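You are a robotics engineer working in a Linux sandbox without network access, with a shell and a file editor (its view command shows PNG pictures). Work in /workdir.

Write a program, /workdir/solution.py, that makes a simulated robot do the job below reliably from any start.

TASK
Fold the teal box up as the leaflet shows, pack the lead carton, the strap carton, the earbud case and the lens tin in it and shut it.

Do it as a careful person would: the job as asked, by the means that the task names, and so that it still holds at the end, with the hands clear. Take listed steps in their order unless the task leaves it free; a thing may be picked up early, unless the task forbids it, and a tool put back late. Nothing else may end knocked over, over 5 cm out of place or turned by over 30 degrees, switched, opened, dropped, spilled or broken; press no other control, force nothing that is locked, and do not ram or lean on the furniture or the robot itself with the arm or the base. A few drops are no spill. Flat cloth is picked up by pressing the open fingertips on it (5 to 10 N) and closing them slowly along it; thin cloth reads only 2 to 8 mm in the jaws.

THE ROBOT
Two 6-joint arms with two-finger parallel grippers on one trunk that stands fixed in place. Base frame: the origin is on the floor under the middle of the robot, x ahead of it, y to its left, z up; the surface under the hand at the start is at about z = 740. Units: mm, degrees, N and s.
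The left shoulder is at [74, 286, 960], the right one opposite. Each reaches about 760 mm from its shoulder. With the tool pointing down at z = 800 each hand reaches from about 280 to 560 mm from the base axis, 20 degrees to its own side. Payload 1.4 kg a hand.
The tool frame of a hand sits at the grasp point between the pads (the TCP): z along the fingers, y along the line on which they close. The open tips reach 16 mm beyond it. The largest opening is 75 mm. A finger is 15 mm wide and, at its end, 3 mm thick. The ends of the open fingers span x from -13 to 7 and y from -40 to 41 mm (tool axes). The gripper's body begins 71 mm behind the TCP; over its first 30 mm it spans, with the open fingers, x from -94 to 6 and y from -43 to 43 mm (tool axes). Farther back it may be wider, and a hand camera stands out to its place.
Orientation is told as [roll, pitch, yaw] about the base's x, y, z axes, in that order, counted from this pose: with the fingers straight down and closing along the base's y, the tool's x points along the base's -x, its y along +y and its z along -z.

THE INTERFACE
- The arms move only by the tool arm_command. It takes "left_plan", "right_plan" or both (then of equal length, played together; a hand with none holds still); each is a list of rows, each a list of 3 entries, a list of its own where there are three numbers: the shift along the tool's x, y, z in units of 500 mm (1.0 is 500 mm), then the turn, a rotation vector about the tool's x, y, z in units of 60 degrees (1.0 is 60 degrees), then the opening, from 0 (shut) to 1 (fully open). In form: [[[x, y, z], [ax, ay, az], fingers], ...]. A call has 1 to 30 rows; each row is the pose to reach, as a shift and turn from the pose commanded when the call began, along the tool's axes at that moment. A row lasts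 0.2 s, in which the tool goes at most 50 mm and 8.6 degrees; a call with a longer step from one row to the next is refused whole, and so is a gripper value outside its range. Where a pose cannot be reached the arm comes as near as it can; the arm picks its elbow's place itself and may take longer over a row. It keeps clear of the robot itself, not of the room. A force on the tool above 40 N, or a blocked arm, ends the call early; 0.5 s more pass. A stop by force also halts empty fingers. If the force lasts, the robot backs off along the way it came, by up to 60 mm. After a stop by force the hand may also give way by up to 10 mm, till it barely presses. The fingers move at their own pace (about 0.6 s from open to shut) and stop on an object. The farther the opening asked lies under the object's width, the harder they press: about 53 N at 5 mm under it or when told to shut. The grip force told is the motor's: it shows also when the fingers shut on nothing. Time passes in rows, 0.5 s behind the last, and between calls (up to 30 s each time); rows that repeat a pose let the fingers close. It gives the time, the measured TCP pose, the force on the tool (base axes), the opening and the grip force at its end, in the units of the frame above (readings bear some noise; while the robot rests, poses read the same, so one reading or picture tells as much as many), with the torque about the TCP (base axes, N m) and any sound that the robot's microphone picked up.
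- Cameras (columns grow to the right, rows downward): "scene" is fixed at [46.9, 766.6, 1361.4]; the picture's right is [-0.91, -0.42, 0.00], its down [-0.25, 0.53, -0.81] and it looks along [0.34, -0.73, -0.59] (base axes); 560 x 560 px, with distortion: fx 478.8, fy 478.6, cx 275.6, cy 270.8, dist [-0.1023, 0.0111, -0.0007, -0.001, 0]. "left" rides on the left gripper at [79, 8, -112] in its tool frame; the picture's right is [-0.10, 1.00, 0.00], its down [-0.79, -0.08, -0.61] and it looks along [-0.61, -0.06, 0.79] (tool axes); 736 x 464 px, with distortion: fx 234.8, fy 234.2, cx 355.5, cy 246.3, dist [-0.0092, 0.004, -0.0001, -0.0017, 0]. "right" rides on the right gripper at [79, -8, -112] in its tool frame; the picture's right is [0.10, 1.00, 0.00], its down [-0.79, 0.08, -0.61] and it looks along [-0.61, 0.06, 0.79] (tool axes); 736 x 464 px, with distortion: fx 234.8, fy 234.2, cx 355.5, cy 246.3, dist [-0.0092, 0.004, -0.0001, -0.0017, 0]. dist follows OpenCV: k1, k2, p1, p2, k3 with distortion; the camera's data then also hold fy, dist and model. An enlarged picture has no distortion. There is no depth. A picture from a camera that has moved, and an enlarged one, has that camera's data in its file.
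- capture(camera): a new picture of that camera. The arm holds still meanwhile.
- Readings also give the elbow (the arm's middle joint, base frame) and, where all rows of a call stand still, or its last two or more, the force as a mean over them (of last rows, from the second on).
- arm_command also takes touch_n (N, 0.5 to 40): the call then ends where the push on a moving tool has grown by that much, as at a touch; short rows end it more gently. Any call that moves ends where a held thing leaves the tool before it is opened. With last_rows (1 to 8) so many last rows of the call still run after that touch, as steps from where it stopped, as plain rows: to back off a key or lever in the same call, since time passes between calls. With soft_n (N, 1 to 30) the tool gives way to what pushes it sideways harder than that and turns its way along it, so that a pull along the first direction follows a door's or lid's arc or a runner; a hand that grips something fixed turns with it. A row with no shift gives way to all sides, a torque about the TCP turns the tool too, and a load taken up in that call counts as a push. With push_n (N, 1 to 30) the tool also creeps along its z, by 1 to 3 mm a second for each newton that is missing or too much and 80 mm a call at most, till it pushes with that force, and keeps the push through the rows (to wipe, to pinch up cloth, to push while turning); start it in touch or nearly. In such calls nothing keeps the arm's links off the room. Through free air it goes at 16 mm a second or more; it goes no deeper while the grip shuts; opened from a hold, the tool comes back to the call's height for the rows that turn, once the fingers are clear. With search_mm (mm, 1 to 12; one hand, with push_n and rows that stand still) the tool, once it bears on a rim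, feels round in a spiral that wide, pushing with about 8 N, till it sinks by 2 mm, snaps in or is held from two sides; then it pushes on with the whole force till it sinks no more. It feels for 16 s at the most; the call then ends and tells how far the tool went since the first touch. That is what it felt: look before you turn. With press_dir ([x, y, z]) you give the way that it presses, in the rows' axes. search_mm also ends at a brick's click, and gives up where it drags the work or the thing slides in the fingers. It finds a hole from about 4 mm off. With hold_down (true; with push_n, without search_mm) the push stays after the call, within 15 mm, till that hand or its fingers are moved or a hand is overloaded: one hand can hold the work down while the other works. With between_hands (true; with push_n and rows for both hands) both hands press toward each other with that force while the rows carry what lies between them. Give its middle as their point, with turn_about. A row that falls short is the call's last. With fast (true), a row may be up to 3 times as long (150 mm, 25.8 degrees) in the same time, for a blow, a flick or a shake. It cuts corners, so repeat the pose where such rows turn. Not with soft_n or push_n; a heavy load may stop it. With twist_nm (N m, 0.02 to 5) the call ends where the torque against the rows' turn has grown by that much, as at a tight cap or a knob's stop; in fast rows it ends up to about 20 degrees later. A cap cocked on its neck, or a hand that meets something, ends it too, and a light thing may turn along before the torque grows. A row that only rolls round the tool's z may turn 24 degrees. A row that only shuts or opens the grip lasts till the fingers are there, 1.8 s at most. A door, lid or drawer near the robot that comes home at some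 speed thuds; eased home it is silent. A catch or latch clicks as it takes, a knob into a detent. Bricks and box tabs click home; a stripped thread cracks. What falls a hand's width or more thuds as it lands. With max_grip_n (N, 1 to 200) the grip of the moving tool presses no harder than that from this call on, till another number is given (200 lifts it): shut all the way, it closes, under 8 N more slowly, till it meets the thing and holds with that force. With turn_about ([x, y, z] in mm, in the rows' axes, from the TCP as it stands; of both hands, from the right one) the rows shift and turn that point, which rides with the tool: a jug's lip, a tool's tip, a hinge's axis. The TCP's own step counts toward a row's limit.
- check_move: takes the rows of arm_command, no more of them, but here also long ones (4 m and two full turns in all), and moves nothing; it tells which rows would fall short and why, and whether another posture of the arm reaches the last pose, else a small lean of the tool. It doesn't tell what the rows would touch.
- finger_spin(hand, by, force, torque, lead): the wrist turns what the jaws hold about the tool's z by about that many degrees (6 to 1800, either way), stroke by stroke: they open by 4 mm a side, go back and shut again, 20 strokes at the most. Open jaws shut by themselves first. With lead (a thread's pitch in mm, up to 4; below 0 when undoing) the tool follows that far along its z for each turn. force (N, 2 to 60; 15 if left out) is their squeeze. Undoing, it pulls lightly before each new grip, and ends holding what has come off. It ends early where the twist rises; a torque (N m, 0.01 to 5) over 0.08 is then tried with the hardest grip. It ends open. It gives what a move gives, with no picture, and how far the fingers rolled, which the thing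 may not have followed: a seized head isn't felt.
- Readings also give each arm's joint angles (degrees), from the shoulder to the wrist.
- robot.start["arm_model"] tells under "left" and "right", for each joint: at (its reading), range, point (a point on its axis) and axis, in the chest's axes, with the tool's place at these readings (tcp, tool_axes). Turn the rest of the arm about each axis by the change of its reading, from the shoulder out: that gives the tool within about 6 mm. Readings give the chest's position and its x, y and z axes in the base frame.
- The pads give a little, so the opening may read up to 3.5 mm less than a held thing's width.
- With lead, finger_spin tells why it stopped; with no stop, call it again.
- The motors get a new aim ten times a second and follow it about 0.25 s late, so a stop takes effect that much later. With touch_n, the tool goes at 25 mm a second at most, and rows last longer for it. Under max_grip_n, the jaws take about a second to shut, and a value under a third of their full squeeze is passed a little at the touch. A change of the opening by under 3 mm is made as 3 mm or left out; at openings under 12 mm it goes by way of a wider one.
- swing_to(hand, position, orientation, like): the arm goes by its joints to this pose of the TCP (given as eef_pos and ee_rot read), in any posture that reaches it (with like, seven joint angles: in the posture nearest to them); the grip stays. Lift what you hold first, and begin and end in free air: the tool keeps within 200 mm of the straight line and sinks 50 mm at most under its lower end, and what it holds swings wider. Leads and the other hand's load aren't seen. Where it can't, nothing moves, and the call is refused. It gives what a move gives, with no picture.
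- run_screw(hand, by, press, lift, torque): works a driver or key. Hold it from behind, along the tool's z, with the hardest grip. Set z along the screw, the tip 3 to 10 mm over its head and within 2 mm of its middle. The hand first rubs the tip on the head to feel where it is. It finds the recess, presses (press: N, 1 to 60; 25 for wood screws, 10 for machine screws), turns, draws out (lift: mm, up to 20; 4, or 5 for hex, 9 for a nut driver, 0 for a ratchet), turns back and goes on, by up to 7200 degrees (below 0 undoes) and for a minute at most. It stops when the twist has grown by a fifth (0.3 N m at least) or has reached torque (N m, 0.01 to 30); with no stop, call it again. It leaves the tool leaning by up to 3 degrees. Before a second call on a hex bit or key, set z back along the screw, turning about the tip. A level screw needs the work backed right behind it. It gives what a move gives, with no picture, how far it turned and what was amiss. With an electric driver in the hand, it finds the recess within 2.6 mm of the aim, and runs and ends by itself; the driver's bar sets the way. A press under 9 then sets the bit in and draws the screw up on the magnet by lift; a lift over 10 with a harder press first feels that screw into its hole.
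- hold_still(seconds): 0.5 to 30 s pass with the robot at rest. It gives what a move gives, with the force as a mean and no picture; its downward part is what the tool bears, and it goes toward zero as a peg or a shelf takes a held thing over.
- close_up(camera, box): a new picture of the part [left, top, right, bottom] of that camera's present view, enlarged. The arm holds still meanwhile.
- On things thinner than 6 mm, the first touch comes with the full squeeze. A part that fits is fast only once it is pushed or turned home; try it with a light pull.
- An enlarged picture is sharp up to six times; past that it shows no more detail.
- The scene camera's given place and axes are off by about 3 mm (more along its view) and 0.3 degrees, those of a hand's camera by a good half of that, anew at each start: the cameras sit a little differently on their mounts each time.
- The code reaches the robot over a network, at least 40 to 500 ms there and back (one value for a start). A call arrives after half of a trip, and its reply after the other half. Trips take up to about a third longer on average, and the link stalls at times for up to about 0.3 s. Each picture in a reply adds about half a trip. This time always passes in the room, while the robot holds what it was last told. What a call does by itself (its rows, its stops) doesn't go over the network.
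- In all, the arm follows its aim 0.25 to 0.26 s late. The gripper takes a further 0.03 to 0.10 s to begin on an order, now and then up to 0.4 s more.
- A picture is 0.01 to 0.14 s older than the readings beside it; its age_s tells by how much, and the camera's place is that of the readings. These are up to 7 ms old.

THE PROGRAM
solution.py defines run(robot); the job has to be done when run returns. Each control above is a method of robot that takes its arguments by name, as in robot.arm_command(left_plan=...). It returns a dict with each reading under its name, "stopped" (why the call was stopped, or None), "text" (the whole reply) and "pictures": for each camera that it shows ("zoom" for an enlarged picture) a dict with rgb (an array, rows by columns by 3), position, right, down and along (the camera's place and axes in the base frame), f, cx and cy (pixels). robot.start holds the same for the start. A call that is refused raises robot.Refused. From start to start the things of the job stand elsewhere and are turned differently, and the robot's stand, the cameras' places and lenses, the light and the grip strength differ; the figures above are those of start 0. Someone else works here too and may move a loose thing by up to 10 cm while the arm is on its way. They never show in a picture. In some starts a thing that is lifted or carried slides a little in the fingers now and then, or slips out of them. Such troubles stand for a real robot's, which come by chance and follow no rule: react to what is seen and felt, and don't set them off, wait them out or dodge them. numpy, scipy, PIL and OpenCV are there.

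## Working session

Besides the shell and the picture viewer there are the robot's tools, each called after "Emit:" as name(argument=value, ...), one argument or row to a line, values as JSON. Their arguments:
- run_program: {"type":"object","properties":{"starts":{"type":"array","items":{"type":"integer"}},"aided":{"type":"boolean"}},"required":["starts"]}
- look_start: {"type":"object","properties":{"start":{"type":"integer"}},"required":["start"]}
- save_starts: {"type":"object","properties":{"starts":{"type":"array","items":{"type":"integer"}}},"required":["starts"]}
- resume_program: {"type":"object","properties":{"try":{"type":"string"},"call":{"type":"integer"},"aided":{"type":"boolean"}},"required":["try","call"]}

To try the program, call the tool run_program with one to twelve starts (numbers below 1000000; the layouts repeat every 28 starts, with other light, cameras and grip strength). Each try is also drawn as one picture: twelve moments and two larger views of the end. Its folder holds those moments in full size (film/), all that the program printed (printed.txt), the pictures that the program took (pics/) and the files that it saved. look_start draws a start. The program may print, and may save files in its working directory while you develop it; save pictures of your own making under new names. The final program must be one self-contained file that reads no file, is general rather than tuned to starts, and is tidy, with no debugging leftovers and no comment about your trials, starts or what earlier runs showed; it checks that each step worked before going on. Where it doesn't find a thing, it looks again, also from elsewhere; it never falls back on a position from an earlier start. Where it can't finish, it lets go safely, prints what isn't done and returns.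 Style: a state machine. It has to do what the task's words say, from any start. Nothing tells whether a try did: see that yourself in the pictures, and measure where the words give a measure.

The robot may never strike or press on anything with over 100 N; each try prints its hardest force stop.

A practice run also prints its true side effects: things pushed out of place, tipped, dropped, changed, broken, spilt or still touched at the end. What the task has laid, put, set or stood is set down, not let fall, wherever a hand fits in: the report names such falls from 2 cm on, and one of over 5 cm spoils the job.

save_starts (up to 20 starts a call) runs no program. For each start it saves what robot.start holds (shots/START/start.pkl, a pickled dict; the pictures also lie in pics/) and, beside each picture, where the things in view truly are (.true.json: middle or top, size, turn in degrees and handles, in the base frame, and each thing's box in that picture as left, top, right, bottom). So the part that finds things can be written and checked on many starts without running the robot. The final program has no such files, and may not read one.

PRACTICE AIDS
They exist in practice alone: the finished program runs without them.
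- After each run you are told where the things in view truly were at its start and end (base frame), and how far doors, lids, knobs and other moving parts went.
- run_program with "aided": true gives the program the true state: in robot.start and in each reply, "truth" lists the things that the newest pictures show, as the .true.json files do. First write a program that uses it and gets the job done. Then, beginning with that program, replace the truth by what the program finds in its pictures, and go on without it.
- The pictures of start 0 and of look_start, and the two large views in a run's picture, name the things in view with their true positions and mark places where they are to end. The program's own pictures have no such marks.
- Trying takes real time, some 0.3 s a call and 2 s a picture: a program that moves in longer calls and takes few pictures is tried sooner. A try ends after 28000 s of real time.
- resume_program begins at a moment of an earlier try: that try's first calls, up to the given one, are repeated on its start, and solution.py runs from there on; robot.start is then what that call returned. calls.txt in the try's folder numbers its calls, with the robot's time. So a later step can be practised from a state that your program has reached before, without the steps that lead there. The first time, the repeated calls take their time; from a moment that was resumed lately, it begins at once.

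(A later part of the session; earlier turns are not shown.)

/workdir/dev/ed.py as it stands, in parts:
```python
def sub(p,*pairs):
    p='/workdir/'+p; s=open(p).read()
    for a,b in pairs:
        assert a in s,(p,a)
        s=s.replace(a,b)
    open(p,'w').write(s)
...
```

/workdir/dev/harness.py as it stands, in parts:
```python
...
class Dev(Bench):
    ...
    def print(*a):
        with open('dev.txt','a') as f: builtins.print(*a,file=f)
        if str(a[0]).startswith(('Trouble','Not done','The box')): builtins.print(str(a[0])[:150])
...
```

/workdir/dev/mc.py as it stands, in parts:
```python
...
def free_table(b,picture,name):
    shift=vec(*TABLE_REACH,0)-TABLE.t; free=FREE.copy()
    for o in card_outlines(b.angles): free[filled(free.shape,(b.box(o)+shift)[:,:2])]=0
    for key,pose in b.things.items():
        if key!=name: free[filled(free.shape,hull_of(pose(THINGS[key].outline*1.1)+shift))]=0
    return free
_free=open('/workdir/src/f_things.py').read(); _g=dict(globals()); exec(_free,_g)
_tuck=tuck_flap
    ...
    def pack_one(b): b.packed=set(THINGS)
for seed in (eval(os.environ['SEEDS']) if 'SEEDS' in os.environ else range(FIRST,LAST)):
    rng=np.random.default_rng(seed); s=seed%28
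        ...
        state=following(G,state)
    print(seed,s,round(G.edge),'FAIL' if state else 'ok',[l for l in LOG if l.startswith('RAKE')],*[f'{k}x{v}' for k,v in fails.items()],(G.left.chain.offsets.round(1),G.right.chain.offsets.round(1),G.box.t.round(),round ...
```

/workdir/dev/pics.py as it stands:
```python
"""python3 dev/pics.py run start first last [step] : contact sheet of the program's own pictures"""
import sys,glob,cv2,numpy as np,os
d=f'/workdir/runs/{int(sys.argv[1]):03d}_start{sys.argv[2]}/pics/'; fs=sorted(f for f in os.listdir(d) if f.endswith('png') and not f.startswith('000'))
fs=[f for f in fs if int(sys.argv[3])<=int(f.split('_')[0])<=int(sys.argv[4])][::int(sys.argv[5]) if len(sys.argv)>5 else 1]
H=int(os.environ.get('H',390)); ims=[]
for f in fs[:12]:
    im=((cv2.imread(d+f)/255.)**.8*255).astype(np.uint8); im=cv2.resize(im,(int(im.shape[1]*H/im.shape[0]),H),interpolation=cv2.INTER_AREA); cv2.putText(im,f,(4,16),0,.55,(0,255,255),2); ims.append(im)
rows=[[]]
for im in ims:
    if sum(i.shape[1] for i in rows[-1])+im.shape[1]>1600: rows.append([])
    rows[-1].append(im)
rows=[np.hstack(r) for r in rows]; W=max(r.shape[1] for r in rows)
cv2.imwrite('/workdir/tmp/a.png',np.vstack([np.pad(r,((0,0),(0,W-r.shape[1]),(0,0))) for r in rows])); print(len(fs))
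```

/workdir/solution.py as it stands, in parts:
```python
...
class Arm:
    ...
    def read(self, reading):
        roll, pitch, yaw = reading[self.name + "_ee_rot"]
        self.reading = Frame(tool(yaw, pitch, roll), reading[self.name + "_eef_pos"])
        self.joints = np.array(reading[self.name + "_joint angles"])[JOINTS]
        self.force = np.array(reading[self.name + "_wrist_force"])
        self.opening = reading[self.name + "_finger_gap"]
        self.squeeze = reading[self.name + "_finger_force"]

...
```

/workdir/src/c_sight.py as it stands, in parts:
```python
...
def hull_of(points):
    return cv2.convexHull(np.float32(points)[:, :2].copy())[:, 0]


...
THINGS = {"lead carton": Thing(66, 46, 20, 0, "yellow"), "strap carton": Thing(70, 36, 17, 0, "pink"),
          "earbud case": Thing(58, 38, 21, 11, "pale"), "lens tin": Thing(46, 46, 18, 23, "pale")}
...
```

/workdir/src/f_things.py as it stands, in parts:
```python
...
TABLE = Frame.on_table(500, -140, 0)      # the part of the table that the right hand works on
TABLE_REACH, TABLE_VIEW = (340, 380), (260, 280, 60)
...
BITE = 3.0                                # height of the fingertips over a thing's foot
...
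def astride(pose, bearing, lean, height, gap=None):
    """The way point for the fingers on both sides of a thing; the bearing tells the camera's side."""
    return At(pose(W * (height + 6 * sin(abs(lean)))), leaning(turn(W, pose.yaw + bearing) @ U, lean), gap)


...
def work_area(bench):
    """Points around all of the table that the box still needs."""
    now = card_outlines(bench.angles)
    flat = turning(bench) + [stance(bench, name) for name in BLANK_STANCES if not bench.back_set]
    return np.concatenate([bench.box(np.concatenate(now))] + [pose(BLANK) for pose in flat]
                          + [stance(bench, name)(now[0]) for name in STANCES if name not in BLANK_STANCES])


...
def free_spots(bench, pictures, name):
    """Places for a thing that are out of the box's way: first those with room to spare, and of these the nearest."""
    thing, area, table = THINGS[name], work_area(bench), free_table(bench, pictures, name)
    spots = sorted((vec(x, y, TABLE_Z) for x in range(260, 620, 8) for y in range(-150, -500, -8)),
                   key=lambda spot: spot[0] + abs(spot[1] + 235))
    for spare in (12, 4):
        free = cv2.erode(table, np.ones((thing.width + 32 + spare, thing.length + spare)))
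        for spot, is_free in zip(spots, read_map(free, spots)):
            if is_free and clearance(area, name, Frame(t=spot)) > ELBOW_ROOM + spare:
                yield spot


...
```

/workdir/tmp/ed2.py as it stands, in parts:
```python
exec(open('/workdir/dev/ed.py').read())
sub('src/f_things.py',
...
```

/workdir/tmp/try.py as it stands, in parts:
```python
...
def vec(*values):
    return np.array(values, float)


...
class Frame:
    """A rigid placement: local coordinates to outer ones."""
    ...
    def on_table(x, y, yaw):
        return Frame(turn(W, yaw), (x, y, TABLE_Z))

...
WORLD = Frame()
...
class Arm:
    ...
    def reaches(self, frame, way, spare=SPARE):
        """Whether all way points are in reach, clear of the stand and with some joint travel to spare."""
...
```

Emit:
run_program(
  starts=[151],
  aided=true,
)

```text
start 151: the program ran to its end; ended at 327 s after 143 calls; force stops 0; side effects: none; picture: runs/147_start151/film.png
truly, at the start (base frame, mm): teal box middle [506.0, 214.0, 742.0], turned -18.0 degrees; lead carton middle [659.0, -133.0, 750.0], turned 50.0 degrees; teal box inside top [507.0, 216.0, 743.0], turned -18.0 degrees; strap carton middle [431.0, -84.0, 748.0], turned 88.0 degrees; earbud case middle [538.0, -169.0, 750.0], turned -142.0 degrees; lens tin middle [537.0, -90.0, 749.0], turned 98.0 degrees; teal box left front ear middle [357.0, 155.0, 742.0], turned to -0.0 degrees (shut 90.0, open 0.0); teal box left side middle [389.0, 253.0, 742.0], turned to -0.0 degrees (shut 90.0, open 0.0); teal box front wall middle [474.0, 116.0, 742.0], turned to 0.0 degrees (shut 90.0, open 0.0); teal box wall top middle [465.0, 88.0, 742.0], turned to -0.0 degrees (shut 90.0, open 0.0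); teal box inner wall middle [455.0, 60.0, 742.0], turned to 0.0 degrees (shut 90.0, open 0.0); teal box left back ear middle [421.0, 350.0, 742.0], turned to -0.0 degrees (shut 90.0, open 0.0); teal box back wall middle [538.0, 312.0, 742.0], turned to -0.1 degrees (shut 90.0, open 0.0); yellow lead middle [437.0, -435.0, 742.0]; teal box right front ear middle [591.0, 78.0, 742.0], turned to -0.0 degrees (shut 90.0, open 0.0); teal box right side middle [623.0, 176.0, 742.0], turned to -0.0 degrees (shut 90.0, open 0.0)
truly, at the end (base frame, mm): teal box middle [506.0, 214.0, 742.0], turned -18.0 degrees; lead carton middle [381.0, -308.0, 761.0], turned -1.0 degrees; teal box inside top [507.0, 216.0, 743.0], turned -18.0 degrees; strap carton middle [325.0, -236.0, 748.0], turned 0.0 degrees; earbud case middle [321.0, -300.0, 750.0], turned 179.0 degrees; lens tin middle [384.0, -235.0, 749.0], turned -37.0 degrees
truly, parts that move: teal box left front ear turns from 90 (shut) to 0 (open) degrees: -0 at the start, -0 to -0 on the way, -0 at the end; teal box left side turns from 90 (shut) to 0 (open) degrees: -0 at the start, -0 to -0 on the way, -0 at the end; teal box front wall turns from 90 (shut) to 0 (open) degrees: 0 at the start, 0 to 0 on the way, 0 at the end; teal box wall top turns from 90 (shut) to 0 (open) degrees: -0 at the start, -0 to -0 on the way, -0 at the end; teal box inner wall turns from 90 (shut) to 0 (open) degrees: 0 at the start, 0 to 0 on the way, 0 at the end; teal box left back ear turns from 90 (shut) to 0 (open) degrees: -0 at the start, -0 to -0 on the way, -0 at the end; teal box back wall turns from 90 (shut) to 0 (open) degrees: -0.1 at the start, -0.1 to -0.1 on the way, -0.1 at the end; teal box right front ear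 turns from 90 (shut) to 0 (open) degrees: -0 at the start, -0 to -0 on the way, -0 at the end
[11] S 0.88 [507 216] -17 err [2. 3.] 1  | off 
[44] S 0.89 [508 215] -17 err [2. 2.] 1  | off 
[49] S 0.99 [507 214] -19 err [-2.  6.] -1  | off 
     picked 34.8 26.1
     picked 37.4 27.2
     picked 44.4 27.5
     rake lead carton 0 [52.  0. 20.] [-164.4  -14.1    0. ]
     picked 44.8 27.9
[143] S 0.98 [507 213] -19 err [-2.  5.] -1  | off 
{'lens tin': array([ 365., -237.]), 'strap carton': array([ 308., -235.]), 'earbud case': array([ 300., -299.]), 'lead carton': array([ 367., -308.])}
```

View /workdir/runs/147_start151/film.png

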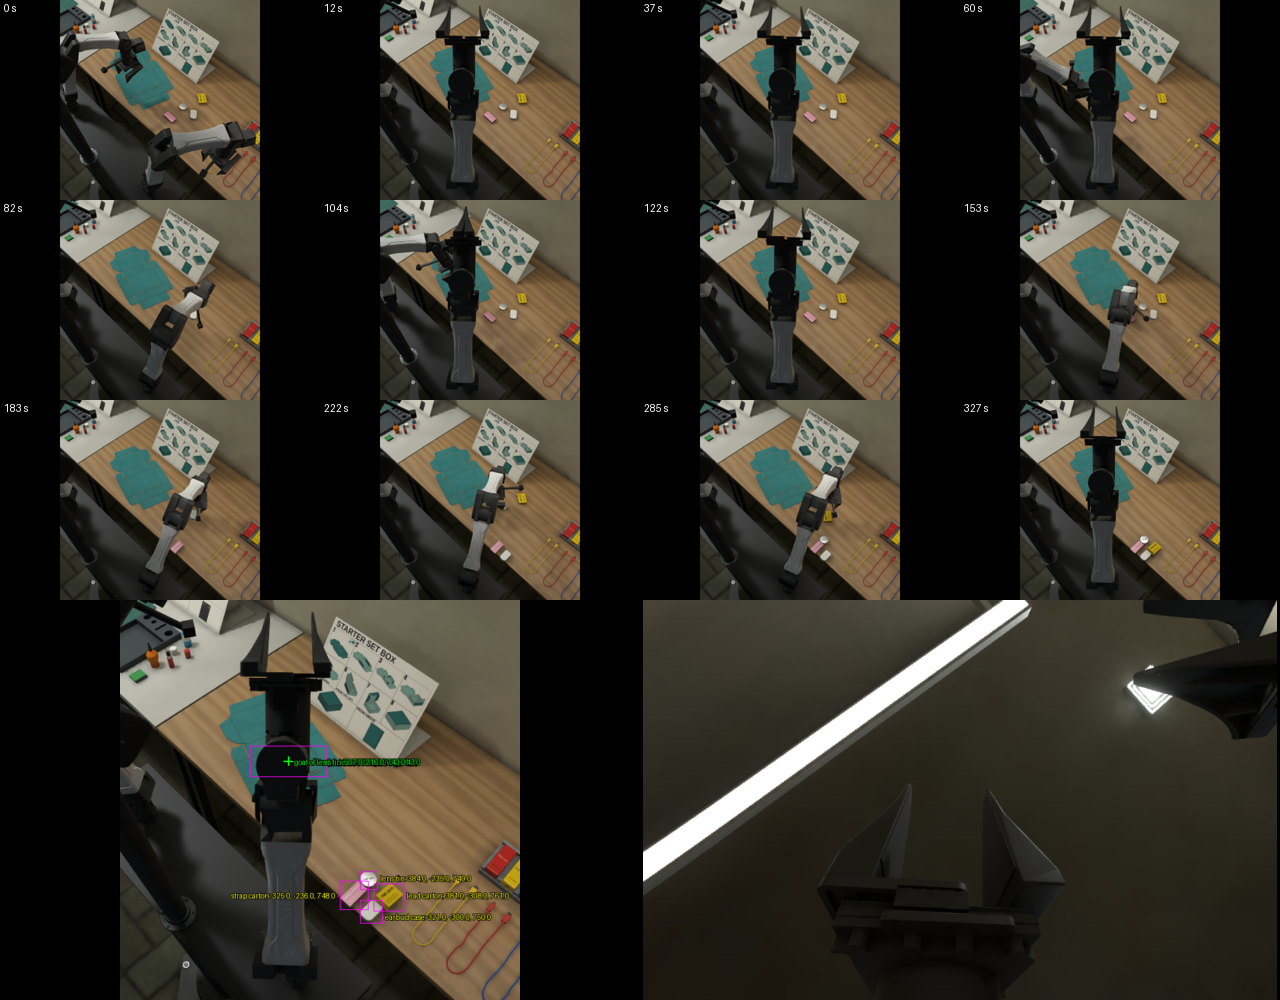

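```bash
cd /workdir && ls runs/147_start151/pics | grep png | tail -12 | tr '\n' ' '; H=420 python3 dev/pics.py 147 151 116 144
```

```text
115_zoom.png 120_right.png 123_right.png 138_zoom.png 141_right.png 143_right.png 149_zoom.png 153_right.png 156_right.png 170_zoom.png 171_scene.png 174_left.png 5
```

```bash
cd /workdir && cat > tmp/ed3.py <<'EOF'
exec(open('/workdir/dev/ed.py').read())
sub('src/f_things.py',
('''    for spare in (12, 4):
        free = cv2.erode(table, np.ones((thing.width + 32 + spare, thing.length + spare)))''',
'''    for spare, ends in ((12, 26), (12, 14), (4, 4)):
        free = cv2.erode(table, np.ones((thing.width + 32 + spare, thing.length + ends)))'''))
EOF
python3 tmp/ed3.py && python3 dev/build.py && (SEEDS='[3,12,13,14,15,16]' timeout 200 python3 dev/mc.py 0 0 1.0 -t > tmp/mc1.txt 2>&1 &) ; SEEDS='[17,18,19,20,21,22]' timeout 200 python3 dev/mc.py 0 0 1.0 -t 2>&1 | cut -c1-300; sleep 12; cut -c1-300 tmp/mc1.txt; cp solution.py tmp/final_148.py; rm -rf tmp/src_148; cp -r src tmp/src_148; diff tmp/final_142.py solution.py
```

```text
undefined set()
2379 lines; longest 130 ; over 130: 0
17 17 299 ok ['RAKE-lens0(52, 0, 20.0)[-161.  -36.]'] 
18 18 154 ok [] 
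19 19 283 ok ['RAKE-stra0(52, 0, 20.0)[-149.   16.]', 'RAKE-earb0(52, 0, 20.0)[-135.  -65.]'] 
20 20 202 ok [] 
21 21 191 ok [] 
22 22 241 ok [] 
3 3 252 ok ['RAKE-lens0(29, -90, 0.0)[-204.  -49.]'] 
12 12 256 ok [] 
13 13 255 ok [] 
14 14 340 ok ['RAKE-stra0(52, 0, 20.0)[-150.    3.]', 'RAKE-earb8(25, -90, 0.0)[-276.  -72.]', 'RAKE-earb0(52, 0, 20.0)[-160.  -42.]'] 
15 15 310 FAIL ['RAKE-earb0(29, -90, 0.0)[-187.  -56.]', 'RAKE-earb0(60, 0, 20.0)[-114.  -37.]'] ('fold the near side wall', 'fold_side/clear_way/put_aside', 'there is no room for the earbud case')x8 (array([-2.1, -0.7,  1.4, -1.2,  0.7,  1.7]), array([-2.2,  0.2,  0.5,  4.8,  1. , -1.1]), array([50
16 16 234 ok ['RAKE-stra0(29, -90, 0.0)[-123. -170.]', 'RAKE-stra0(60, 0, 20.0)[-112.  -43.]'] 
596a597,601
> def tipping(angle):
>     """How the box lies when it has tipped over the back wall's crease by that angle."""
>     return Frame.about(PANELS["back"].hinge, turn(U, -angle))
> 
> 
807c812
< def find_box(picture, angles, ranges, yaws):
---
> def find_box(picture, angles, ranges, yaws, tilt=0.0):
821c826
<         return np.concatenate(card_outlines({**angles, **dict(zip(loose, np.clip(values, *limits)))}))
---
>         return tipping(tilt)(np.concatenate(card_outlines({**angles, **dict(zip(loose, np.clip(values, *limits)))})))
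835c840
<     return Frame.on_table(*place[:3]), merit
---
>     return Frame.on_table(*place[:3]) @ tipping(tilt), merit
964a970
>         self.tilt = 0.0             # angle by which the box has tipped out of that pose, onto its back wall
1076a1083
>         tilts = (0.0, self.angles["back"]) if self.angles["back"] > 20 else (0.0,)
1080,1085c1087,1094
<             pose, merit = find_box(picture, self.angles, ranges, yaws)
<             if merit > 0.4:
<                 fit = measure_box(picture if arm else self.overview(pose(V * 50), (170, 240, 60)), pose, self.angles, ranges)
<                 if fit.share > 0.5:
<                     self.box = fit.pose.laid_flat()
<                     return fit
---
>             for tilt in tilts:
>                 pose, merit = find_box(picture, self.angles, {} if tilt else ranges, yaws, tilt)
>                 if merit > 0.4:
>                     view = picture if arm else self.overview(pose(V * 50), (170, 240, 60))
>                     fit = measure_box(view, pose, self.angles, ranges)
>                     if fit.share > 0.5:
>                         self.box, self.tilt = (fit.pose @ tipping(-tilt)).laid_flat(), tilt
>                         return fit
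1090c1099
<         fit = measure_box(self.arms.picture(arm.name), self.box.laid_flat(), self.angles, ranges)
---
>         fit = measure_box(self.arms.picture(arm.name), self.box.laid_flat() @ tipping(self.tilt), self.angles, ranges)
1093c1102
<         self.box = fit.pose
---
>         self.box = fit.pose @ tipping(-self.tilt)
1098a1108,1109
>         if self.tilt:
>             return
1228a1240
>     "aside": ((400, 135, 5), (420, 135, 5), (450, 135, 5)),
1244,1247c1256,1257
< def set_up(bench, name):
<     """Make room, and bring the box to where a step needs it, by a side wall that stands."""
<     goal = stance(bench, name)
< 
---
> def bring(bench, goal):
>     """Bring the box to a pose, by a side wall that stands."""
1256d1265
<     clear_way(bench)
1269a1279,1284
> def set_up(bench, name):
>     """Make room, and bring the box to where a step needs it."""
>     clear_way(bench)
>     bring(bench, stance(bench, name))
> 
> 
1661c1676
<     """Press the double wall all the way down, with the fingers off it, and come away."""
---
>     """Press the double wall all the way down, and come away; fingers that opened while they bore on it would drag it."""
1664c1679,1680
<     bench.move(bench.right, astride_wall(22, 17.0), At(gap=44.0), At(), astride_wall(90, 44.0))
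---
>     for at in (astride_wall(24, 17.0), At(gap=52.0), astride_wall(90, 52.0)):
>         bench.move(bench.right, at, At(), speed=12)
1721c1737,1738
<     bench.move(arm, at, at._replace(gap=OPEN), At(), At(), drawn_back(at._replace(gap=OPEN), 70))
---
>     bench.move(arm, at, at._replace(gap=OPEN), At())
>     bench.move(arm, drawn_back(at._replace(gap=OPEN), 70))
1753,1755c1770,1774
< def crease_back(bench):
<     """Tip the tray over the back wall's crease, so that the lid comes off the table."""
<     arm, hinge = bench.left, PANELS["back"].hinge
---
> def tipped(at, angle, push=0.0):
>     """A way point on the box, as the box tips over the back wall's crease."""
>     frame = tipping(angle) @ Frame(at.R, at.tip)
>     return At(frame.t, frame.R, at.gap, -W * push, PANELS["back"].hinge - frame.t)
> 
1757,1759c1776,1780
<     def tipped(at, angle, push=0.0):
<         frame = Frame.about(hinge, turn(U, -angle)) @ Frame(at.R, at.tip)
<         return At(frame.t, frame.R, at.gap, -W * push, hinge - frame.t)
---
> def set_upright(bench):
>     """Lower a box that has tipped onto its back wall, by its front wall."""
>     def way(option):
>         at = on_front(0.0, *option)
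>         return drawn_back(tipped(at, bench.tilt), 70), tipped(at, bench.tilt), at, drawn_back(at, 70)
1760a1782,1791
>     arm = bench.left
>     at = on_front(0.0, *bench.choose(arm, way, product((15, 20, 25, 10, 30), (-20, -40, -60))))
>     take_front(bench, arm, tipped(at, bench.tilt))
>     bench.move(arm, *[tipped(at, angle) for angle in np.linspace(bench.tilt, 0, 6)], speed=10, spin=4)
>     leave_front(bench, arm, at)
>     bench.tilt = 0.0
> 
> 
> def crease_back(bench):
>     """Tip the tray over the back wall's crease, so that the lid comes off the table."""
1764a1796
>     arm = bench.left
1853c1885
< TABLE_REACH = (340, 380)
---
> TABLE_REACH, TABLE_VIEW = (340, 380), (260, 280, 60)
1888c1920
<     pictures = [bench.overview(TABLE.t, (260, 280, 60))]
---
>     pictures = [bench.overview(TABLE.t, TABLE_VIEW)]
1998,1999c2030,2031
<     for spare in (12, 4):
<         free = cv2.erode(table, np.ones((thing.width + 32 + spare, thing.length + spare)))
---
>     for spare, ends in ((12, 26), (12, 14), (4, 4)):
>         free = cv2.erode(table, np.ones((thing.width + 32 + spare, thing.length + ends)))
2021a2054,2061
> def screens(bench, box, name):
>     """Whether the tray, in that pose, would stand under the hand as it reaches out flat to rake a thing."""
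>     spot, floor = bench.things[name].t, box(card_outlines(bench.angles)[0])
>     outward = unit((spot - bench.right.chain.points[0]) * (1, 1, 0))
>     hand = [spot - outward * back + np.cross(W, outward) * side for back in range(40, 241, 40) for side in (-50, 0, 50, 100)]
>     return max(depth_in(floor, point) for point in hand) > 20
> 
> 
2023c2063,2066
<     """Draw a thing towards the arm over free table, with the fingertips on its top."""
---
>     """Draw a thing towards the arm over free table, with the fingertips on its top; walls in the way are moved first."""
>     if max(bench.angles["left side"], bench.angles["right side"]) > STANDS - 6 and screens(bench, bench.box, name):
>         bring(bench, stance(bench, "aside"))
>         pictures = [bench.overview(TABLE.t, TABLE_VIEW)]
2061c2104,2107
<     """Take the things off the part of the table that the box needs."""
---
>     """Take the things off the part of the table that the box needs, and fetch those that it will put out of reach."""
>     def cut_off(name):
>         return screens(bench, stance(bench, "lid"), name) and not grips_for(bench, bench.right, name, ASIDE_LEANS)
> 
2064c2110
<         in_the_way = [name for name, pose in bench.things.items() if clearance(area, name, pose) < ELBOW_ROOM]
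---
>         in_the_way = [name for name, pose in bench.things.items() if clearance(area, name, pose) < ELBOW_ROOM or cut_off(name)]
2103a2150
>     stand_tray(bench)
2247c2294,2295
< TRAY = ["lock the front wall", "raise the back wall"]
---
> FRONT = ["have the box upright", "lock the front wall"]
> TRAY = FRONT + ["raise the back wall"]
2279,2280c2327,2329
<                                  {"front": (20, 94), "inner": (0, 140)}, AT_FRONT),
<     "crease the back wall": State(crease_back, beyond("back", 20), {**LID, "back": (0, 60)}, AT_LID, TRAY[:1]),
---
>                                  {"front": (20, 94), "inner": (0, 140)}, AT_FRONT, FRONT[:1]),
>     "have the box upright": State(set_upright, lambda bench: not bench.tilt, LID, AT_LID),
>     "crease the back wall": State(crease_back, beyond("back", 20), {**LID, "back": (0, 60)}, AT_LID, FRONT),
2282c2331
<                                  [TRAY[0], "crease the back wall"]),
---
>                                  FRONT + ["crease the back wall"]),
2286c2335
<     "pack the things": State(pack, lambda bench: len(bench.packed) == len(THINGS), LID, AT_LID, TRAY[:1]),
---
>     "pack the things": State(pack, lambda bench: len(bench.packed) == len(THINGS), LID, AT_LID, FRONT),
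```

```bash
cd /workdir && cat > dev/t151.py <<'EOF'
import sys,os
src=open('/workdir/dev/mc.py').read()
src=src.replace("    print(seed,s,round(G.edge)","""    shift=vec(*TABLE_REACH,0)-TABLE.t; im=cv2.cvtColor(free_table(G0,None,'none')*120,cv2.COLOR_GRAY2BGR); cv2.polylines(im,[hull_of(A0+shift).astype(np.int32)],True,(0,0,255))
    for k,p in PUT: cv2.polylines(im,[(p(THINGS[k].outline)+shift)[:,:2].astype(np.int32)],True,(0,255,255))
    for x in range(260,640,10):
        for y in range(-500,-120,10):
            if G.right.reaches(WORLD,[astride(Frame.on_table(x,y,0),180,14,h) for h in (BITE,70)]): cv2.circle(im,(int(x+shift[0]),int(y+shift[1])),1,(0,255,0))
    cv2.imwrite('/workdir/tmp/a.png',cv2.resize(im[::-1],None,fx=1.4,fy=1.4)); print([(k,p.t.round()) for k,p in PUT])
    print(seed,s,round(G.edge)""")
src=src.replace("for seed in (eval","""import copy
PUT=[]; _sd=set_down; _fs=free_spots
def set_down(b,arm,name,pose,*a):
    _sd(b,arm,name,pose,*a)
    if not b.back_set: PUT.append((name,b.things[name]))
def free_spots(b,p,name):
    global G0,A0
    if not PUT: G0=copy.copy(b); G0.things=dict(b.things); G0.angles=dict(b.angles); A0=work_area(b)
    return _fs(b,p,name)
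for seed in (eval""")
exec(src)
EOF
SEEDS='[15]' python3 dev/t151.py 0 0 1.0 -t | cut -c1-400
```

```text
[('lead carton', array([ 356., -246.,  740.])), ('strap carton', array([ 444., -246.,  740.])), ('lens tin', array([ 524., -238.,  740.]))]
15 15 310 FAIL ['RAKE-earb0(29, -90, 0.0)[-187.  -56.]', 'RAKE-earb0(60, 0, 20.0)[-114.  -37.]'] ('fold the near side wall', 'fold_side/clear_way/put_aside', 'there is no room for the earbud case')x8 (array([-2.1, -0.7,  1.4, -1.2,  0.7,  1.7]), array([-2.2,  0.2,  0.5,  4.8,  1. , -1.1]), array([502., 218., 740.]), -11)
```

```bash
cd /workdir && grep -n "def free_spots" -A75 src/f_things.py
```

```text
148:def free_spots(bench, pictures, name):
149-    """Places for a thing that are out of the box's way: first those with room to spare, and of these the nearest."""
150-    thing, area, table = THINGS[name], work_area(bench), free_table(bench, pictures, name)
151-    spots = sorted((vec(x, y, TABLE_Z) for x in range(260, 620, 8) for y in range(-150, -500, -8)),
152-                   key=lambda spot: spot[0] + abs(spot[1] + 235))
153-    for spare, ends in ((12, 26), (12, 14), (4, 4)):
154-        free = cv2.erode(table, np.ones((thing.width + 32 + spare, thing.length + ends)))
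155-        for spot, is_free in zip(spots, read_map(free, spots)):
156-            if is_free and clearance(area, name, Frame(t=spot)) > ELBOW_ROOM + spare:
157-                yield spot
158-
159-
160-def put_aside(bench, pictures, name):
161-    """Bring a thing to a place where it is out of the way and easy to take; the hand looks for one if need be."""
162-    arm = bench.right
163-    grips = grips_for(bench, arm, name, ASIDE_LEANS)
164-    if not grips:
165-        return rake(bench, pictures, name)
166-    for last_resort in (False, True):
167-        for spot in free_spots(bench, pictures + [bench.view_from(arm, *VIEWPOINTS[0])] if last_resort else pictures, name):
168-            for bearing, lean in grips[:8]:
169-                pose, leans = Frame(turn(W, 180 - bearing), spot), (lean, max(lean, 14) if last_resort else 14)
170-                if arm.reaches(WORLD, [astride(pose, bearing, own, height) for own in leans for height in (BITE, 70)]):
171-                    pick_up(bench, arm, name, bearing, lean)
172-                    bench.arms.move(WORLD, {arm: [astride(pose, bearing, lean, 38)]}, speed=25)
173-                    return set_down(bench, arm, name, bench.box.inverse() @ pose, bearing, lean)
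174-    raise Trouble(f"there is no room for the {name}")
175-
176-
177-def screens(bench, box, name):
178-    """Whether the tray, in that pose, would stand under the hand as it reaches out flat to rake a thing."""
179-    spot, floor = bench.things[name].t, box(card_outlines(bench.angles)[0])
180-    outward = unit((spot - bench.right.chain.points[0]) * (1, 1, 0))
181-    hand = [spot - outward * back + np.cross(W, outward) * side for back in range(40, 241, 40) for side in (-50, 0, 50, 100)]
182-    return max(depth_in(floor, point) for point in hand) > 20
183-
184-
185-def rake(bench, pictures, name):
186-    """Draw a thing towards the arm over free table, with the fingertips on its top; walls in the way are moved first."""
187-    if max(bench.angles["left side"], bench.angles["right side"]) > STANDS - 6 and screens(bench, bench.box, name):
188-        bring(bench, stance(bench, "aside"))
189-        pictures = [bench.overview(TABLE.t, TABLE_VIEW)]
190-    arm, start, height = bench.right, bench.things[name].t, THINGS[name].height
191-    shoulder = arm.chain.points[0] * (1, 1, 0) + W * TABLE_Z
192-    outward = unit(start - shoulder)
193-    room = cv2.distanceTransform(free_table(bench, pictures, name), cv2.DIST_L2, 3)
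194-    needed = min(read_map(room, [start])[0] - 3, 44)
195-
196-    def merit(pull):
197-        radius, end_room = np.linalg.norm(start + pull - shoulder), read_map(room, [start + pull])[0]
198-        return -max(radius, 450) + 3 * min(end_room, 60) - 0.1 * np.linalg.norm(pull)
199-
200-    pulls = [turn(W, bearing) @ outward * length for bearing in range(70, 291, 10) for length in range(30, 300, 15)]
201-    pull = max((pull for pull in pulls if read_map(room, start + np.outer(np.linspace(0, 1, 30), pull)).min() > needed),
202-               key=merit, default=None)
203-    if pull is None or merit(pull) < merit(ZERO) + 20:
204-        others = {apart(pose, Frame(t=start - outward * 60))[0]: key for key, pose in bench.things.items() if key != name}
205-        if not others or not grips_for(bench, arm, others[min(others)], ASIDE_LEANS):
206-            raise Trouble(f"the {name} cannot be drawn into reach")
207-        return put_aside(bench, pictures, others[min(others)])
208-
209-    def way(option):
210-        short, (slope, roll, gap) = option
211-        R = leaning(-outward, 0) @ turn(V, slope - 90) @ turn(W, roll)
212-        top = bench.things[name].t - outward * short + W * (height + (2 if roll else 6 * cos(slope)))
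213-        return [At(top - outward * 50 + W * 60, R, gap), At(top - outward * 15 + W * 25, R), At(top + W * 12, R), At(top, R),
214-                At(top + pull * (0.4 if roll else 1), R)]
215-
216-    option = bench.choose(arm, lambda option: list(map(bench.in_box, way(option))), product((0, 8, 14), RAKES))
217-    note("rake", name, option[0], option[1], pull)
218-    bench.travel(arm, bench.in_box(way(option)[0]))
219-    sight(bench, arm, name)
220-    bench.arms.move(WORLD, {arm: way(option)[1:2]})
221-    sight(bench, arm, name)
222-    *_, over, on, end = way(option)
223-    bench.arms.move(WORLD, {arm: [over, on, At(push=-W * 6), end, At(push=ZERO)]}, speed=8)
```

View /workdir/tmp/a.png

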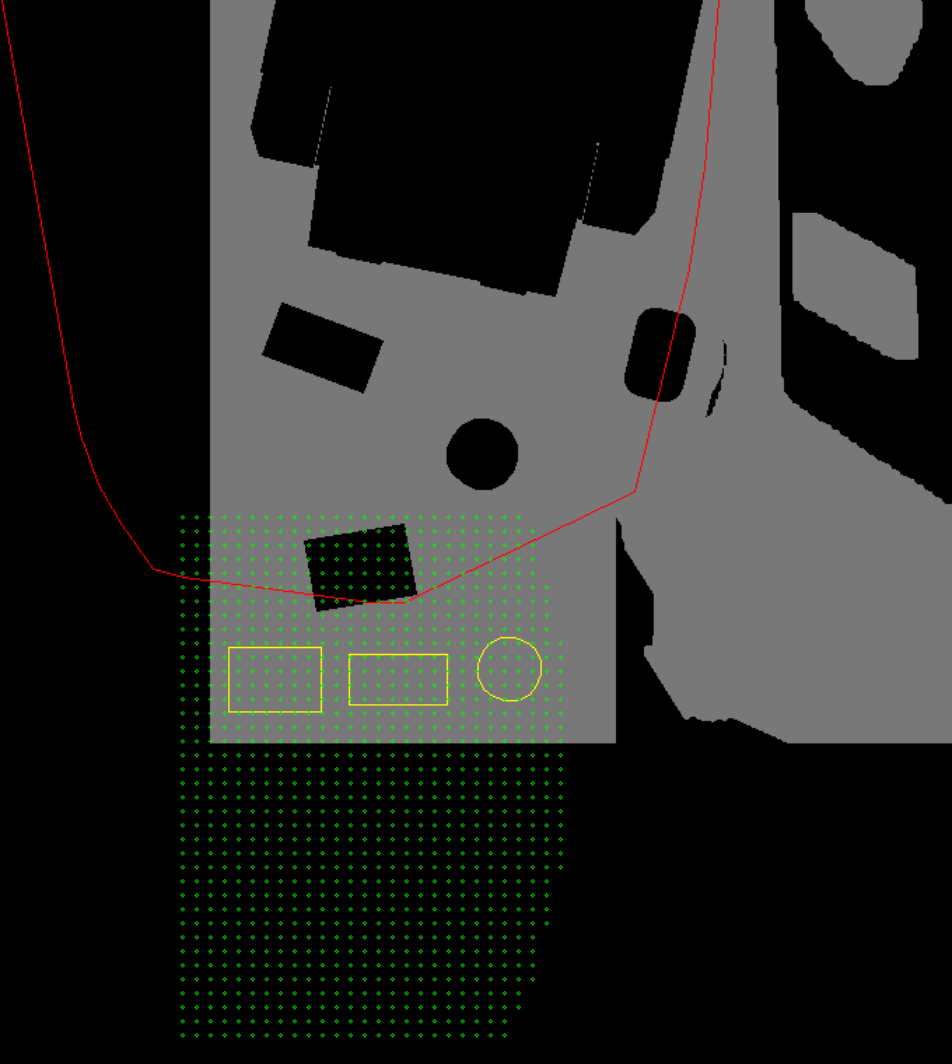

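```bash
cd /workdir && cat dev/t151.py | head -60; ls; ls tries 2>/dev/null | tail -5; sed -n 95,147p src/f_things.py
```

```text
import sys,os
src=open('/workdir/dev/mc.py').read()
src=src.replace("    print(seed,s,round(G.edge)","""    shift=vec(*TABLE_REACH,0)-TABLE.t; im=cv2.cvtColor(free_table(G0,None,'none')*120,cv2.COLOR_GRAY2BGR); cv2.polylines(im,[hull_of(A0+shift).astype(np.int32)],True,(0,0,255))
    for k,p in PUT: cv2.polylines(im,[(p(THINGS[k].outline)+shift)[:,:2].astype(np.int32)],True,(0,255,255))
    for x in range(260,640,10):
        for y in range(-500,-120,10):
            if G.right.reaches(WORLD,[astride(Frame.on_table(x,y,0),180,14,h) for h in (BITE,70)]): cv2.circle(im,(int(x+shift[0]),int(y+shift[1])),1,(0,255,0))
    cv2.imwrite('/workdir/tmp/a.png',cv2.resize(im[::-1],None,fx=1.4,fy=1.4)); print([(k,p.t.round()) for k,p in PUT])
    print(seed,s,round(G.edge)""")
src=src.replace("for seed in (eval","""import copy
PUT=[]; _sd=set_down; _fs=free_spots
def set_down(b,arm,name,pose,*a):
    _sd(b,arm,name,pose,*a)
    if not b.back_set: PUT.append((name,b.things[name]))
def free_spots(b,p,name):
    global G0,A0
    if not PUT: G0=copy.copy(b); G0.things=dict(b.things); G0.angles=dict(b.angles); A0=work_area(b)
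    return _fs(b,p,name)
for seed in (eval""")
exec(src)
dev
pics
runs
shots
solution.py
src
start0
tmp
        raise Trouble(f"a finger has come down on something beside the {name}")
    bench.arms.settle(arm)
    bench.arms.move(WORLD, {arm: [At(gap=0.0)] * 6}, max_grip_n=30)
    note("picked", arm.opening, arm.squeeze)
    if abs(arm.opening + 1 - thing.width) > 4:
        raise Trouble(f"the {name} is not properly in the hand")
    bench.misses[name] = 0
    bench.arms.move(WORLD, {arm: [astride(pose, bearing, lean, 35)]}, speed=10)


def set_down(bench, arm, name, pose, bearing, lean):
    """Lower the held thing to a pose, given in the box's frame, and let it go."""
    bench.move(arm, astride(pose, bearing, lean, max(bench.tip(arm)[2] - 8, 28)), astride(pose, bearing, lean, 28), speed=10)
    bench.arms.settle(arm)
    bench.move(arm, astride(pose, bearing, lean, BITE), speed=6)
    bench.move(arm, *[At(gap=THINGS[name].width + 9.0)] * 3, max_grip_n=200)
    bench.move(arm, astride(pose, bearing, lean, 70), speed=12)
    bench.things[name] = bench.box @ pose


def work_area(bench):
    """Points around all of the table that the box still needs."""
    now = card_outlines(bench.angles)
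    flat = turning(bench) + [stance(bench, name) for name in BLANK_STANCES if not bench.back_set]
    return np.concatenate([bench.box(np.concatenate(now))] + [pose(BLANK) for pose in flat]
                          + [stance(bench, name)(now[0]) for name in STANCES if name not in BLANK_STANCES])


def clearance(area, name, pose):
    return -max(depth_in(area, point) for point in pose(THINGS[name].outline[::2]))


def free_table(bench, pictures, name):
    """A map of the table with a cell for each millimetre: 1 where nothing lies but the named thing."""
    shift, eye = vec(*TABLE_REACH, 0) - TABLE.t, pictures[0].camera.t
    wood = [picture.from_above(TABLE, TABLE_REACH)(picture.tints()["wood"]) for picture in pictures]
    free = cv2.morphologyEx(np.uint8(np.any(wood, 0)), cv2.MORPH_CLOSE, np.ones((4, 4)))
    free[:, :max(int(bench.edge - 15 + shift[0]), 0)] = 0
    for key, pose in bench.things.items():
        top = pose(THINGS[key].outline * 1.3 + W * THINGS[key].height)
        behind = top + (top - eye) * THINGS[key].height / (eye - top)[:, 2:]
        free[filled(free.shape, hull_of(np.r_[top, behind] + shift))] = 1
    for key, pose in bench.things.items():
        if key != name:
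            free[filled(free.shape, hull_of(pose(THINGS[key].outline * 1.1) + shift))] = 0
    return free


def read_map(table, points):
    cells = (np.asarray(points) - TABLE.t)[..., :2] + TABLE_REACH
    return Picture.sample(table, cells)
```

```bash
cd /workdir && cat dev/mc.py | head -150
```

```text
"""kinematic dry run: the arms go where they aim, things follow; python3 dev/dry.py start..."""
import os,sys
QUIET=True; FIRST,LAST=int(sys.argv[1]),int(sys.argv[2]); K=float(sys.argv[3]); THINGS_TOO='-t' in sys.argv
__name__='x'; exec(open('/workdir/dev/t31.py').read())
if QUIET:
    def note(*a): pass
rows=[0]
def call(self,control,**a):
    rows[0]+=max([len(v)*.2+.7 for k,v in a.items() if k.endswith('_plan')]+[a.get('seconds',0)])
    for arm in (self.left,self.right):
        arm.joints=arm.aim; arm.reading=arm.chain.as_read(arm.aim); arm.opening=max(arm.gap,8.0 if state.startswith('lock') else 2.0); arm.force=-arm.load[:3]
    self.clicks+=.2
    return {'stopped':None,'text':''}
def balls(arm,q):
    tcp,p,_=arm.chain.forward(q); segs=[(p[2],p[3],35),(p[3],tcp(vec(0,0,-100)),35),(tcp(vec(0,0,-70)),tcp.t,15),(tcp(vec(0,0,-112)),tcp(vec(79,0,-112)),20),(tcp(vec(0,0,-85)),tcp(vec(-70,0,-85)),30)]
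    return np.array([(*(a+(b-a)*s),r) for a,b,r in segs for s in np.linspace(0,1,4)]),np.hypot(*(p[5]-p[0])[:2])
_play=Arms.play; NEAREST={}
def play(self,steps,**o):
    if '-c' in sys.argv:
      n=max(map(len,steps.values()))
      for k in list(range(0,n,3))+[n-1]:
        (a,r1),(b,r2)=(balls(arm,steps[arm][min(k,len(steps[arm])-1)][0] if arm in steps else arm.aim) for arm in (self.left,self.right))
        d=(np.linalg.norm(a[:,None,:3]-b[None,:,:3],axis=2)-a[:,None,3]-b[None,:,3]).min()
        if d<35 or min(r1,r2)<70:
            key=(state,'/'.join(f.name for f in __import__('traceback').extract_stack()[-5:-1])); NEAREST[key]=min(NEAREST.get(key,(999,)),(round(d),round(min(r1,r2))))
    _play(self,steps,**o)
Arms.play=play
Arms.call=call; Arms.picture=lambda s,*a:None
Bench.check_grip=staticmethod(lambda *a:None)
Bench.look=lambda s,*a,**k:None
Bench.calibrate=lambda s:None
def _loc(s,*a,**k):
    if hasattr(s,'on'): s.box=Frame(s.box.R,s.box.t+.7*(s.box(s.tip(s.left))-s.on)*(1,1,0)); del s.on
    s.park(s.left,s.right)
Bench.locate=_loc
Bench.examine=lambda s,r,v:look_at(s,v)
Bench.overview=lambda s,*a:(s.park(s.left,s.right),s.scene)[1]
def look_at(G,views):
    G.locate(); at,arm=next((at,arm) for at in views for arm in (G.right,G.left) if arm.reaches(G.box,[at])); G.travel(arm,at,150); G.park(arm)
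_vf=Bench.view_from
def _view(s,*a): LOG.append('VIEW'); return _vf(s,*a)
Bench.view_from=_view
_po=Bench.press_on
def _press(s,arm,at,f):
    r=_po(s,arm,at,f)
    if sys._getframe(1).f_code.co_name=='slide': s.on=s.box(s.tip(arm))
    return r
Bench.press_on=_press
def survey(b):
    b.park(b.left,b.right); b.things={k:v for k,v in b.things.items() if k not in b.packed}; return [b.scene]
def sight(*a): pass
_pick=pick_up
def pick_up(b,arm,name,bearing,lean):
    LOG.append(f'{name[:4]}{lean}')
    try: _pick(b,arm,name,bearing,lean)
    except Trouble as t:
        if 'properly' not in str(t): raise
        b.arms.move(WORLD,{arm:[astride(b.things[name],bearing,lean,35)]})
def take_stock(b):
    b.travel(b.right, b.drawn_in(b.right, At(vec(0, 0, 100), leaning(NEAR, 5), OPEN)), 100)
    b.packed={k for k,p in b.things.items() if (np.abs(b.box.inverse()(p.t))<(85,65,9)).all()}|b.packed
_rake=rake; _note=note
def rake(b,p,name):
    global note
    got=[]; note=lambda *a:got.append(a)
    try: _rake(b,p,name)
    finally: note=_note
    for a in got:
        if a[0]=='rake' and a[1]==name: b.things[name]=Frame(t=a[4]*(.4 if a[3][1] else 1))@b.things[name]; LOG.append(f'RAKE-{name[:4]}{a[2]}{a[3]}{a[4][:2].round()}')
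def free_table(b,picture,name):
    shift=vec(*TABLE_REACH,0)-TABLE.t; free=FREE.copy()
    for o in card_outlines(b.angles): free[filled(free.shape,(b.box(o)+shift)[:,:2])]=0
    for key,pose in b.things.items():
        if key!=name: free[filled(free.shape,hull_of(pose(THINGS[key].outline*1.1)+shift))]=0
    return free
_free=open('/workdir/src/f_things.py').read(); _g=dict(globals()); exec(_free,_g)
_tuck=tuck_flap
def tuck_flap(b,t): _tuck(b,t); return True
def look_from(G,state):
    if STATES[state].views:
        c=[(k,arm) for k,at in enumerate(STATES[state].views) for arm in (G.right,G.left) if arm.reaches(G.box,[at])]
        if not c: LOG.append('NOVIEW '+state); return
        if c[0][0]: LOG.append(f'{short(state)[-4:]}:{c[0][0]}{c[0][1].name[0]}')
        G.travel(c[0][1],STATES[state].views[c[0][0]],150); G.park(c[0][1])
    if '-p' in sys.argv: G.pinches*=9

import traceback
_settle=Arms.settle
_carry=Bench.carry
def carry(s,arm,goal):
    _carry(s,arm,goal); s.drift=True
Bench.carry=carry
def _loc(s,*a,**k):
    if hasattr(s,'on'): s.box=Frame(s.box.R,s.box.t+.7*(s.box(s.tip(s.left))-s.on)*(1,1,0)); del s.on
    s.park(s.left,s.right)
    d=rng.normal(size=3)*K*(vec(6,6,1.7) if getattr(s,'drift',0) else vec(2,2,.6)); s.drift=False
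    s.box=s.box.laid_flat(); s.box=Frame.on_table(s.box.t[0]+d[0],s.box.t[1]+d[1],s.box.yaw+d[2])
Bench.locate=_loc
def _look(s,*a,**k):
    b=s.box.laid_flat(); s.box=b@Frame(from_rotvec(rng.normal(size=3)*.5*K),rng.normal(size=3)*2*K)
Bench.look=_look
Arms.short_rows=staticmethod(lambda poses:[{arm:own[-1] for arm,own in poses.items()}])
if not THINGS_TOO:
    def clear_way(b): pass
    def pack_one(b): b.packed=set(THINGS)
for seed in (eval(os.environ['SEEDS']) if 'SEEDS' in os.environ else range(FIRST,LAST)):
    rng=np.random.default_rng(seed); s=seed%28
    class Fake: start=pickle.load(open(f'/workdir/shots/{s}/start.pkl','rb')); Refused=KeyError
    T=truth(s); G=Bench(Fake); b=T['teal box']; G.box=Frame.on_table(*b['centre'][:2],b['yaw']); rows[0]=0; LOG=[]
    for arm in (G.left,G.right): arm.chain.offsets=vec(0,-.3,1,0,0,0)+rng.normal(size=6)*vec(1.5,.45,.9,2.3,1.4,2.1)*K
    G.things={n:Frame.on_table(*T[n]['centre'][:2],T[n]['yaw']) for n in THINGS} if THINGS_TOO else {}
    if THINGS_TOO:
        G.edge=135; FREE=_g['free_table'](G,[G.scene],None); G.edge=None; shift=vec(*TABLE_REACH,0)-TABLE.t
        for pose in G.things.values(): cv2.circle(FREE,tuple((pose.t+shift)[:2].astype(int)),46,1,-1)
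        FREE|=cv2.dilate(np.uint8(G.scene.from_above(TABLE,TABLE_REACH)(G.scene.teal>.25)),np.ones((15,15)))
        ys=[t['centre'][1] for n,t in T.items() if 'plug' in n or n=='yellow lead']; lim=max(ys+[-520])+(20 if any(n=='yellow lead' for n in T) else 70)
        FREE[int(lim+shift[1]):,:int(600+shift[0])]=1; FREE[:int(lim+shift[1])]=0
    state='find the box'; tries=Counter(); fails=Counter()
    while state and tries[state]<8:
        tries[state]+=1
        try: STATES[state].action(G)
        except Trouble as t:
            fails[state,'/'.join(f.name for f in traceback.extract_tb(t.__traceback__)[1:] if f.name not in ('<lambda>','<dictcomp>')),re.sub(r'\[.*','',str(t))]+=1; G.let_all_go()
        try: G.locate(); look_from(G,state)
        except Trouble as t: fails[state,'examine',str(t)]+=1; G.let_all_go()
        if state=='turn the box round' and not turning(G): G.angles['right side']=55
        if state=='find the box':
            G.edge+=rng.normal()*5
            if THINGS_TOO: FREE[:,:max(0,int(G.edge+shift[0]))]=0
        state=following(G,state)
    print(seed,s,round(G.edge),'FAIL' if state else 'ok',[l for l in LOG if l.startswith('RAKE')],*[f'{k}x{v}' for k,v in fails.items()],(G.left.chain.offsets.round(1),G.right.chain.offsets.round(1),G.box.t.round(),round(G.box.yaw)) if state else '',flush=True)
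```

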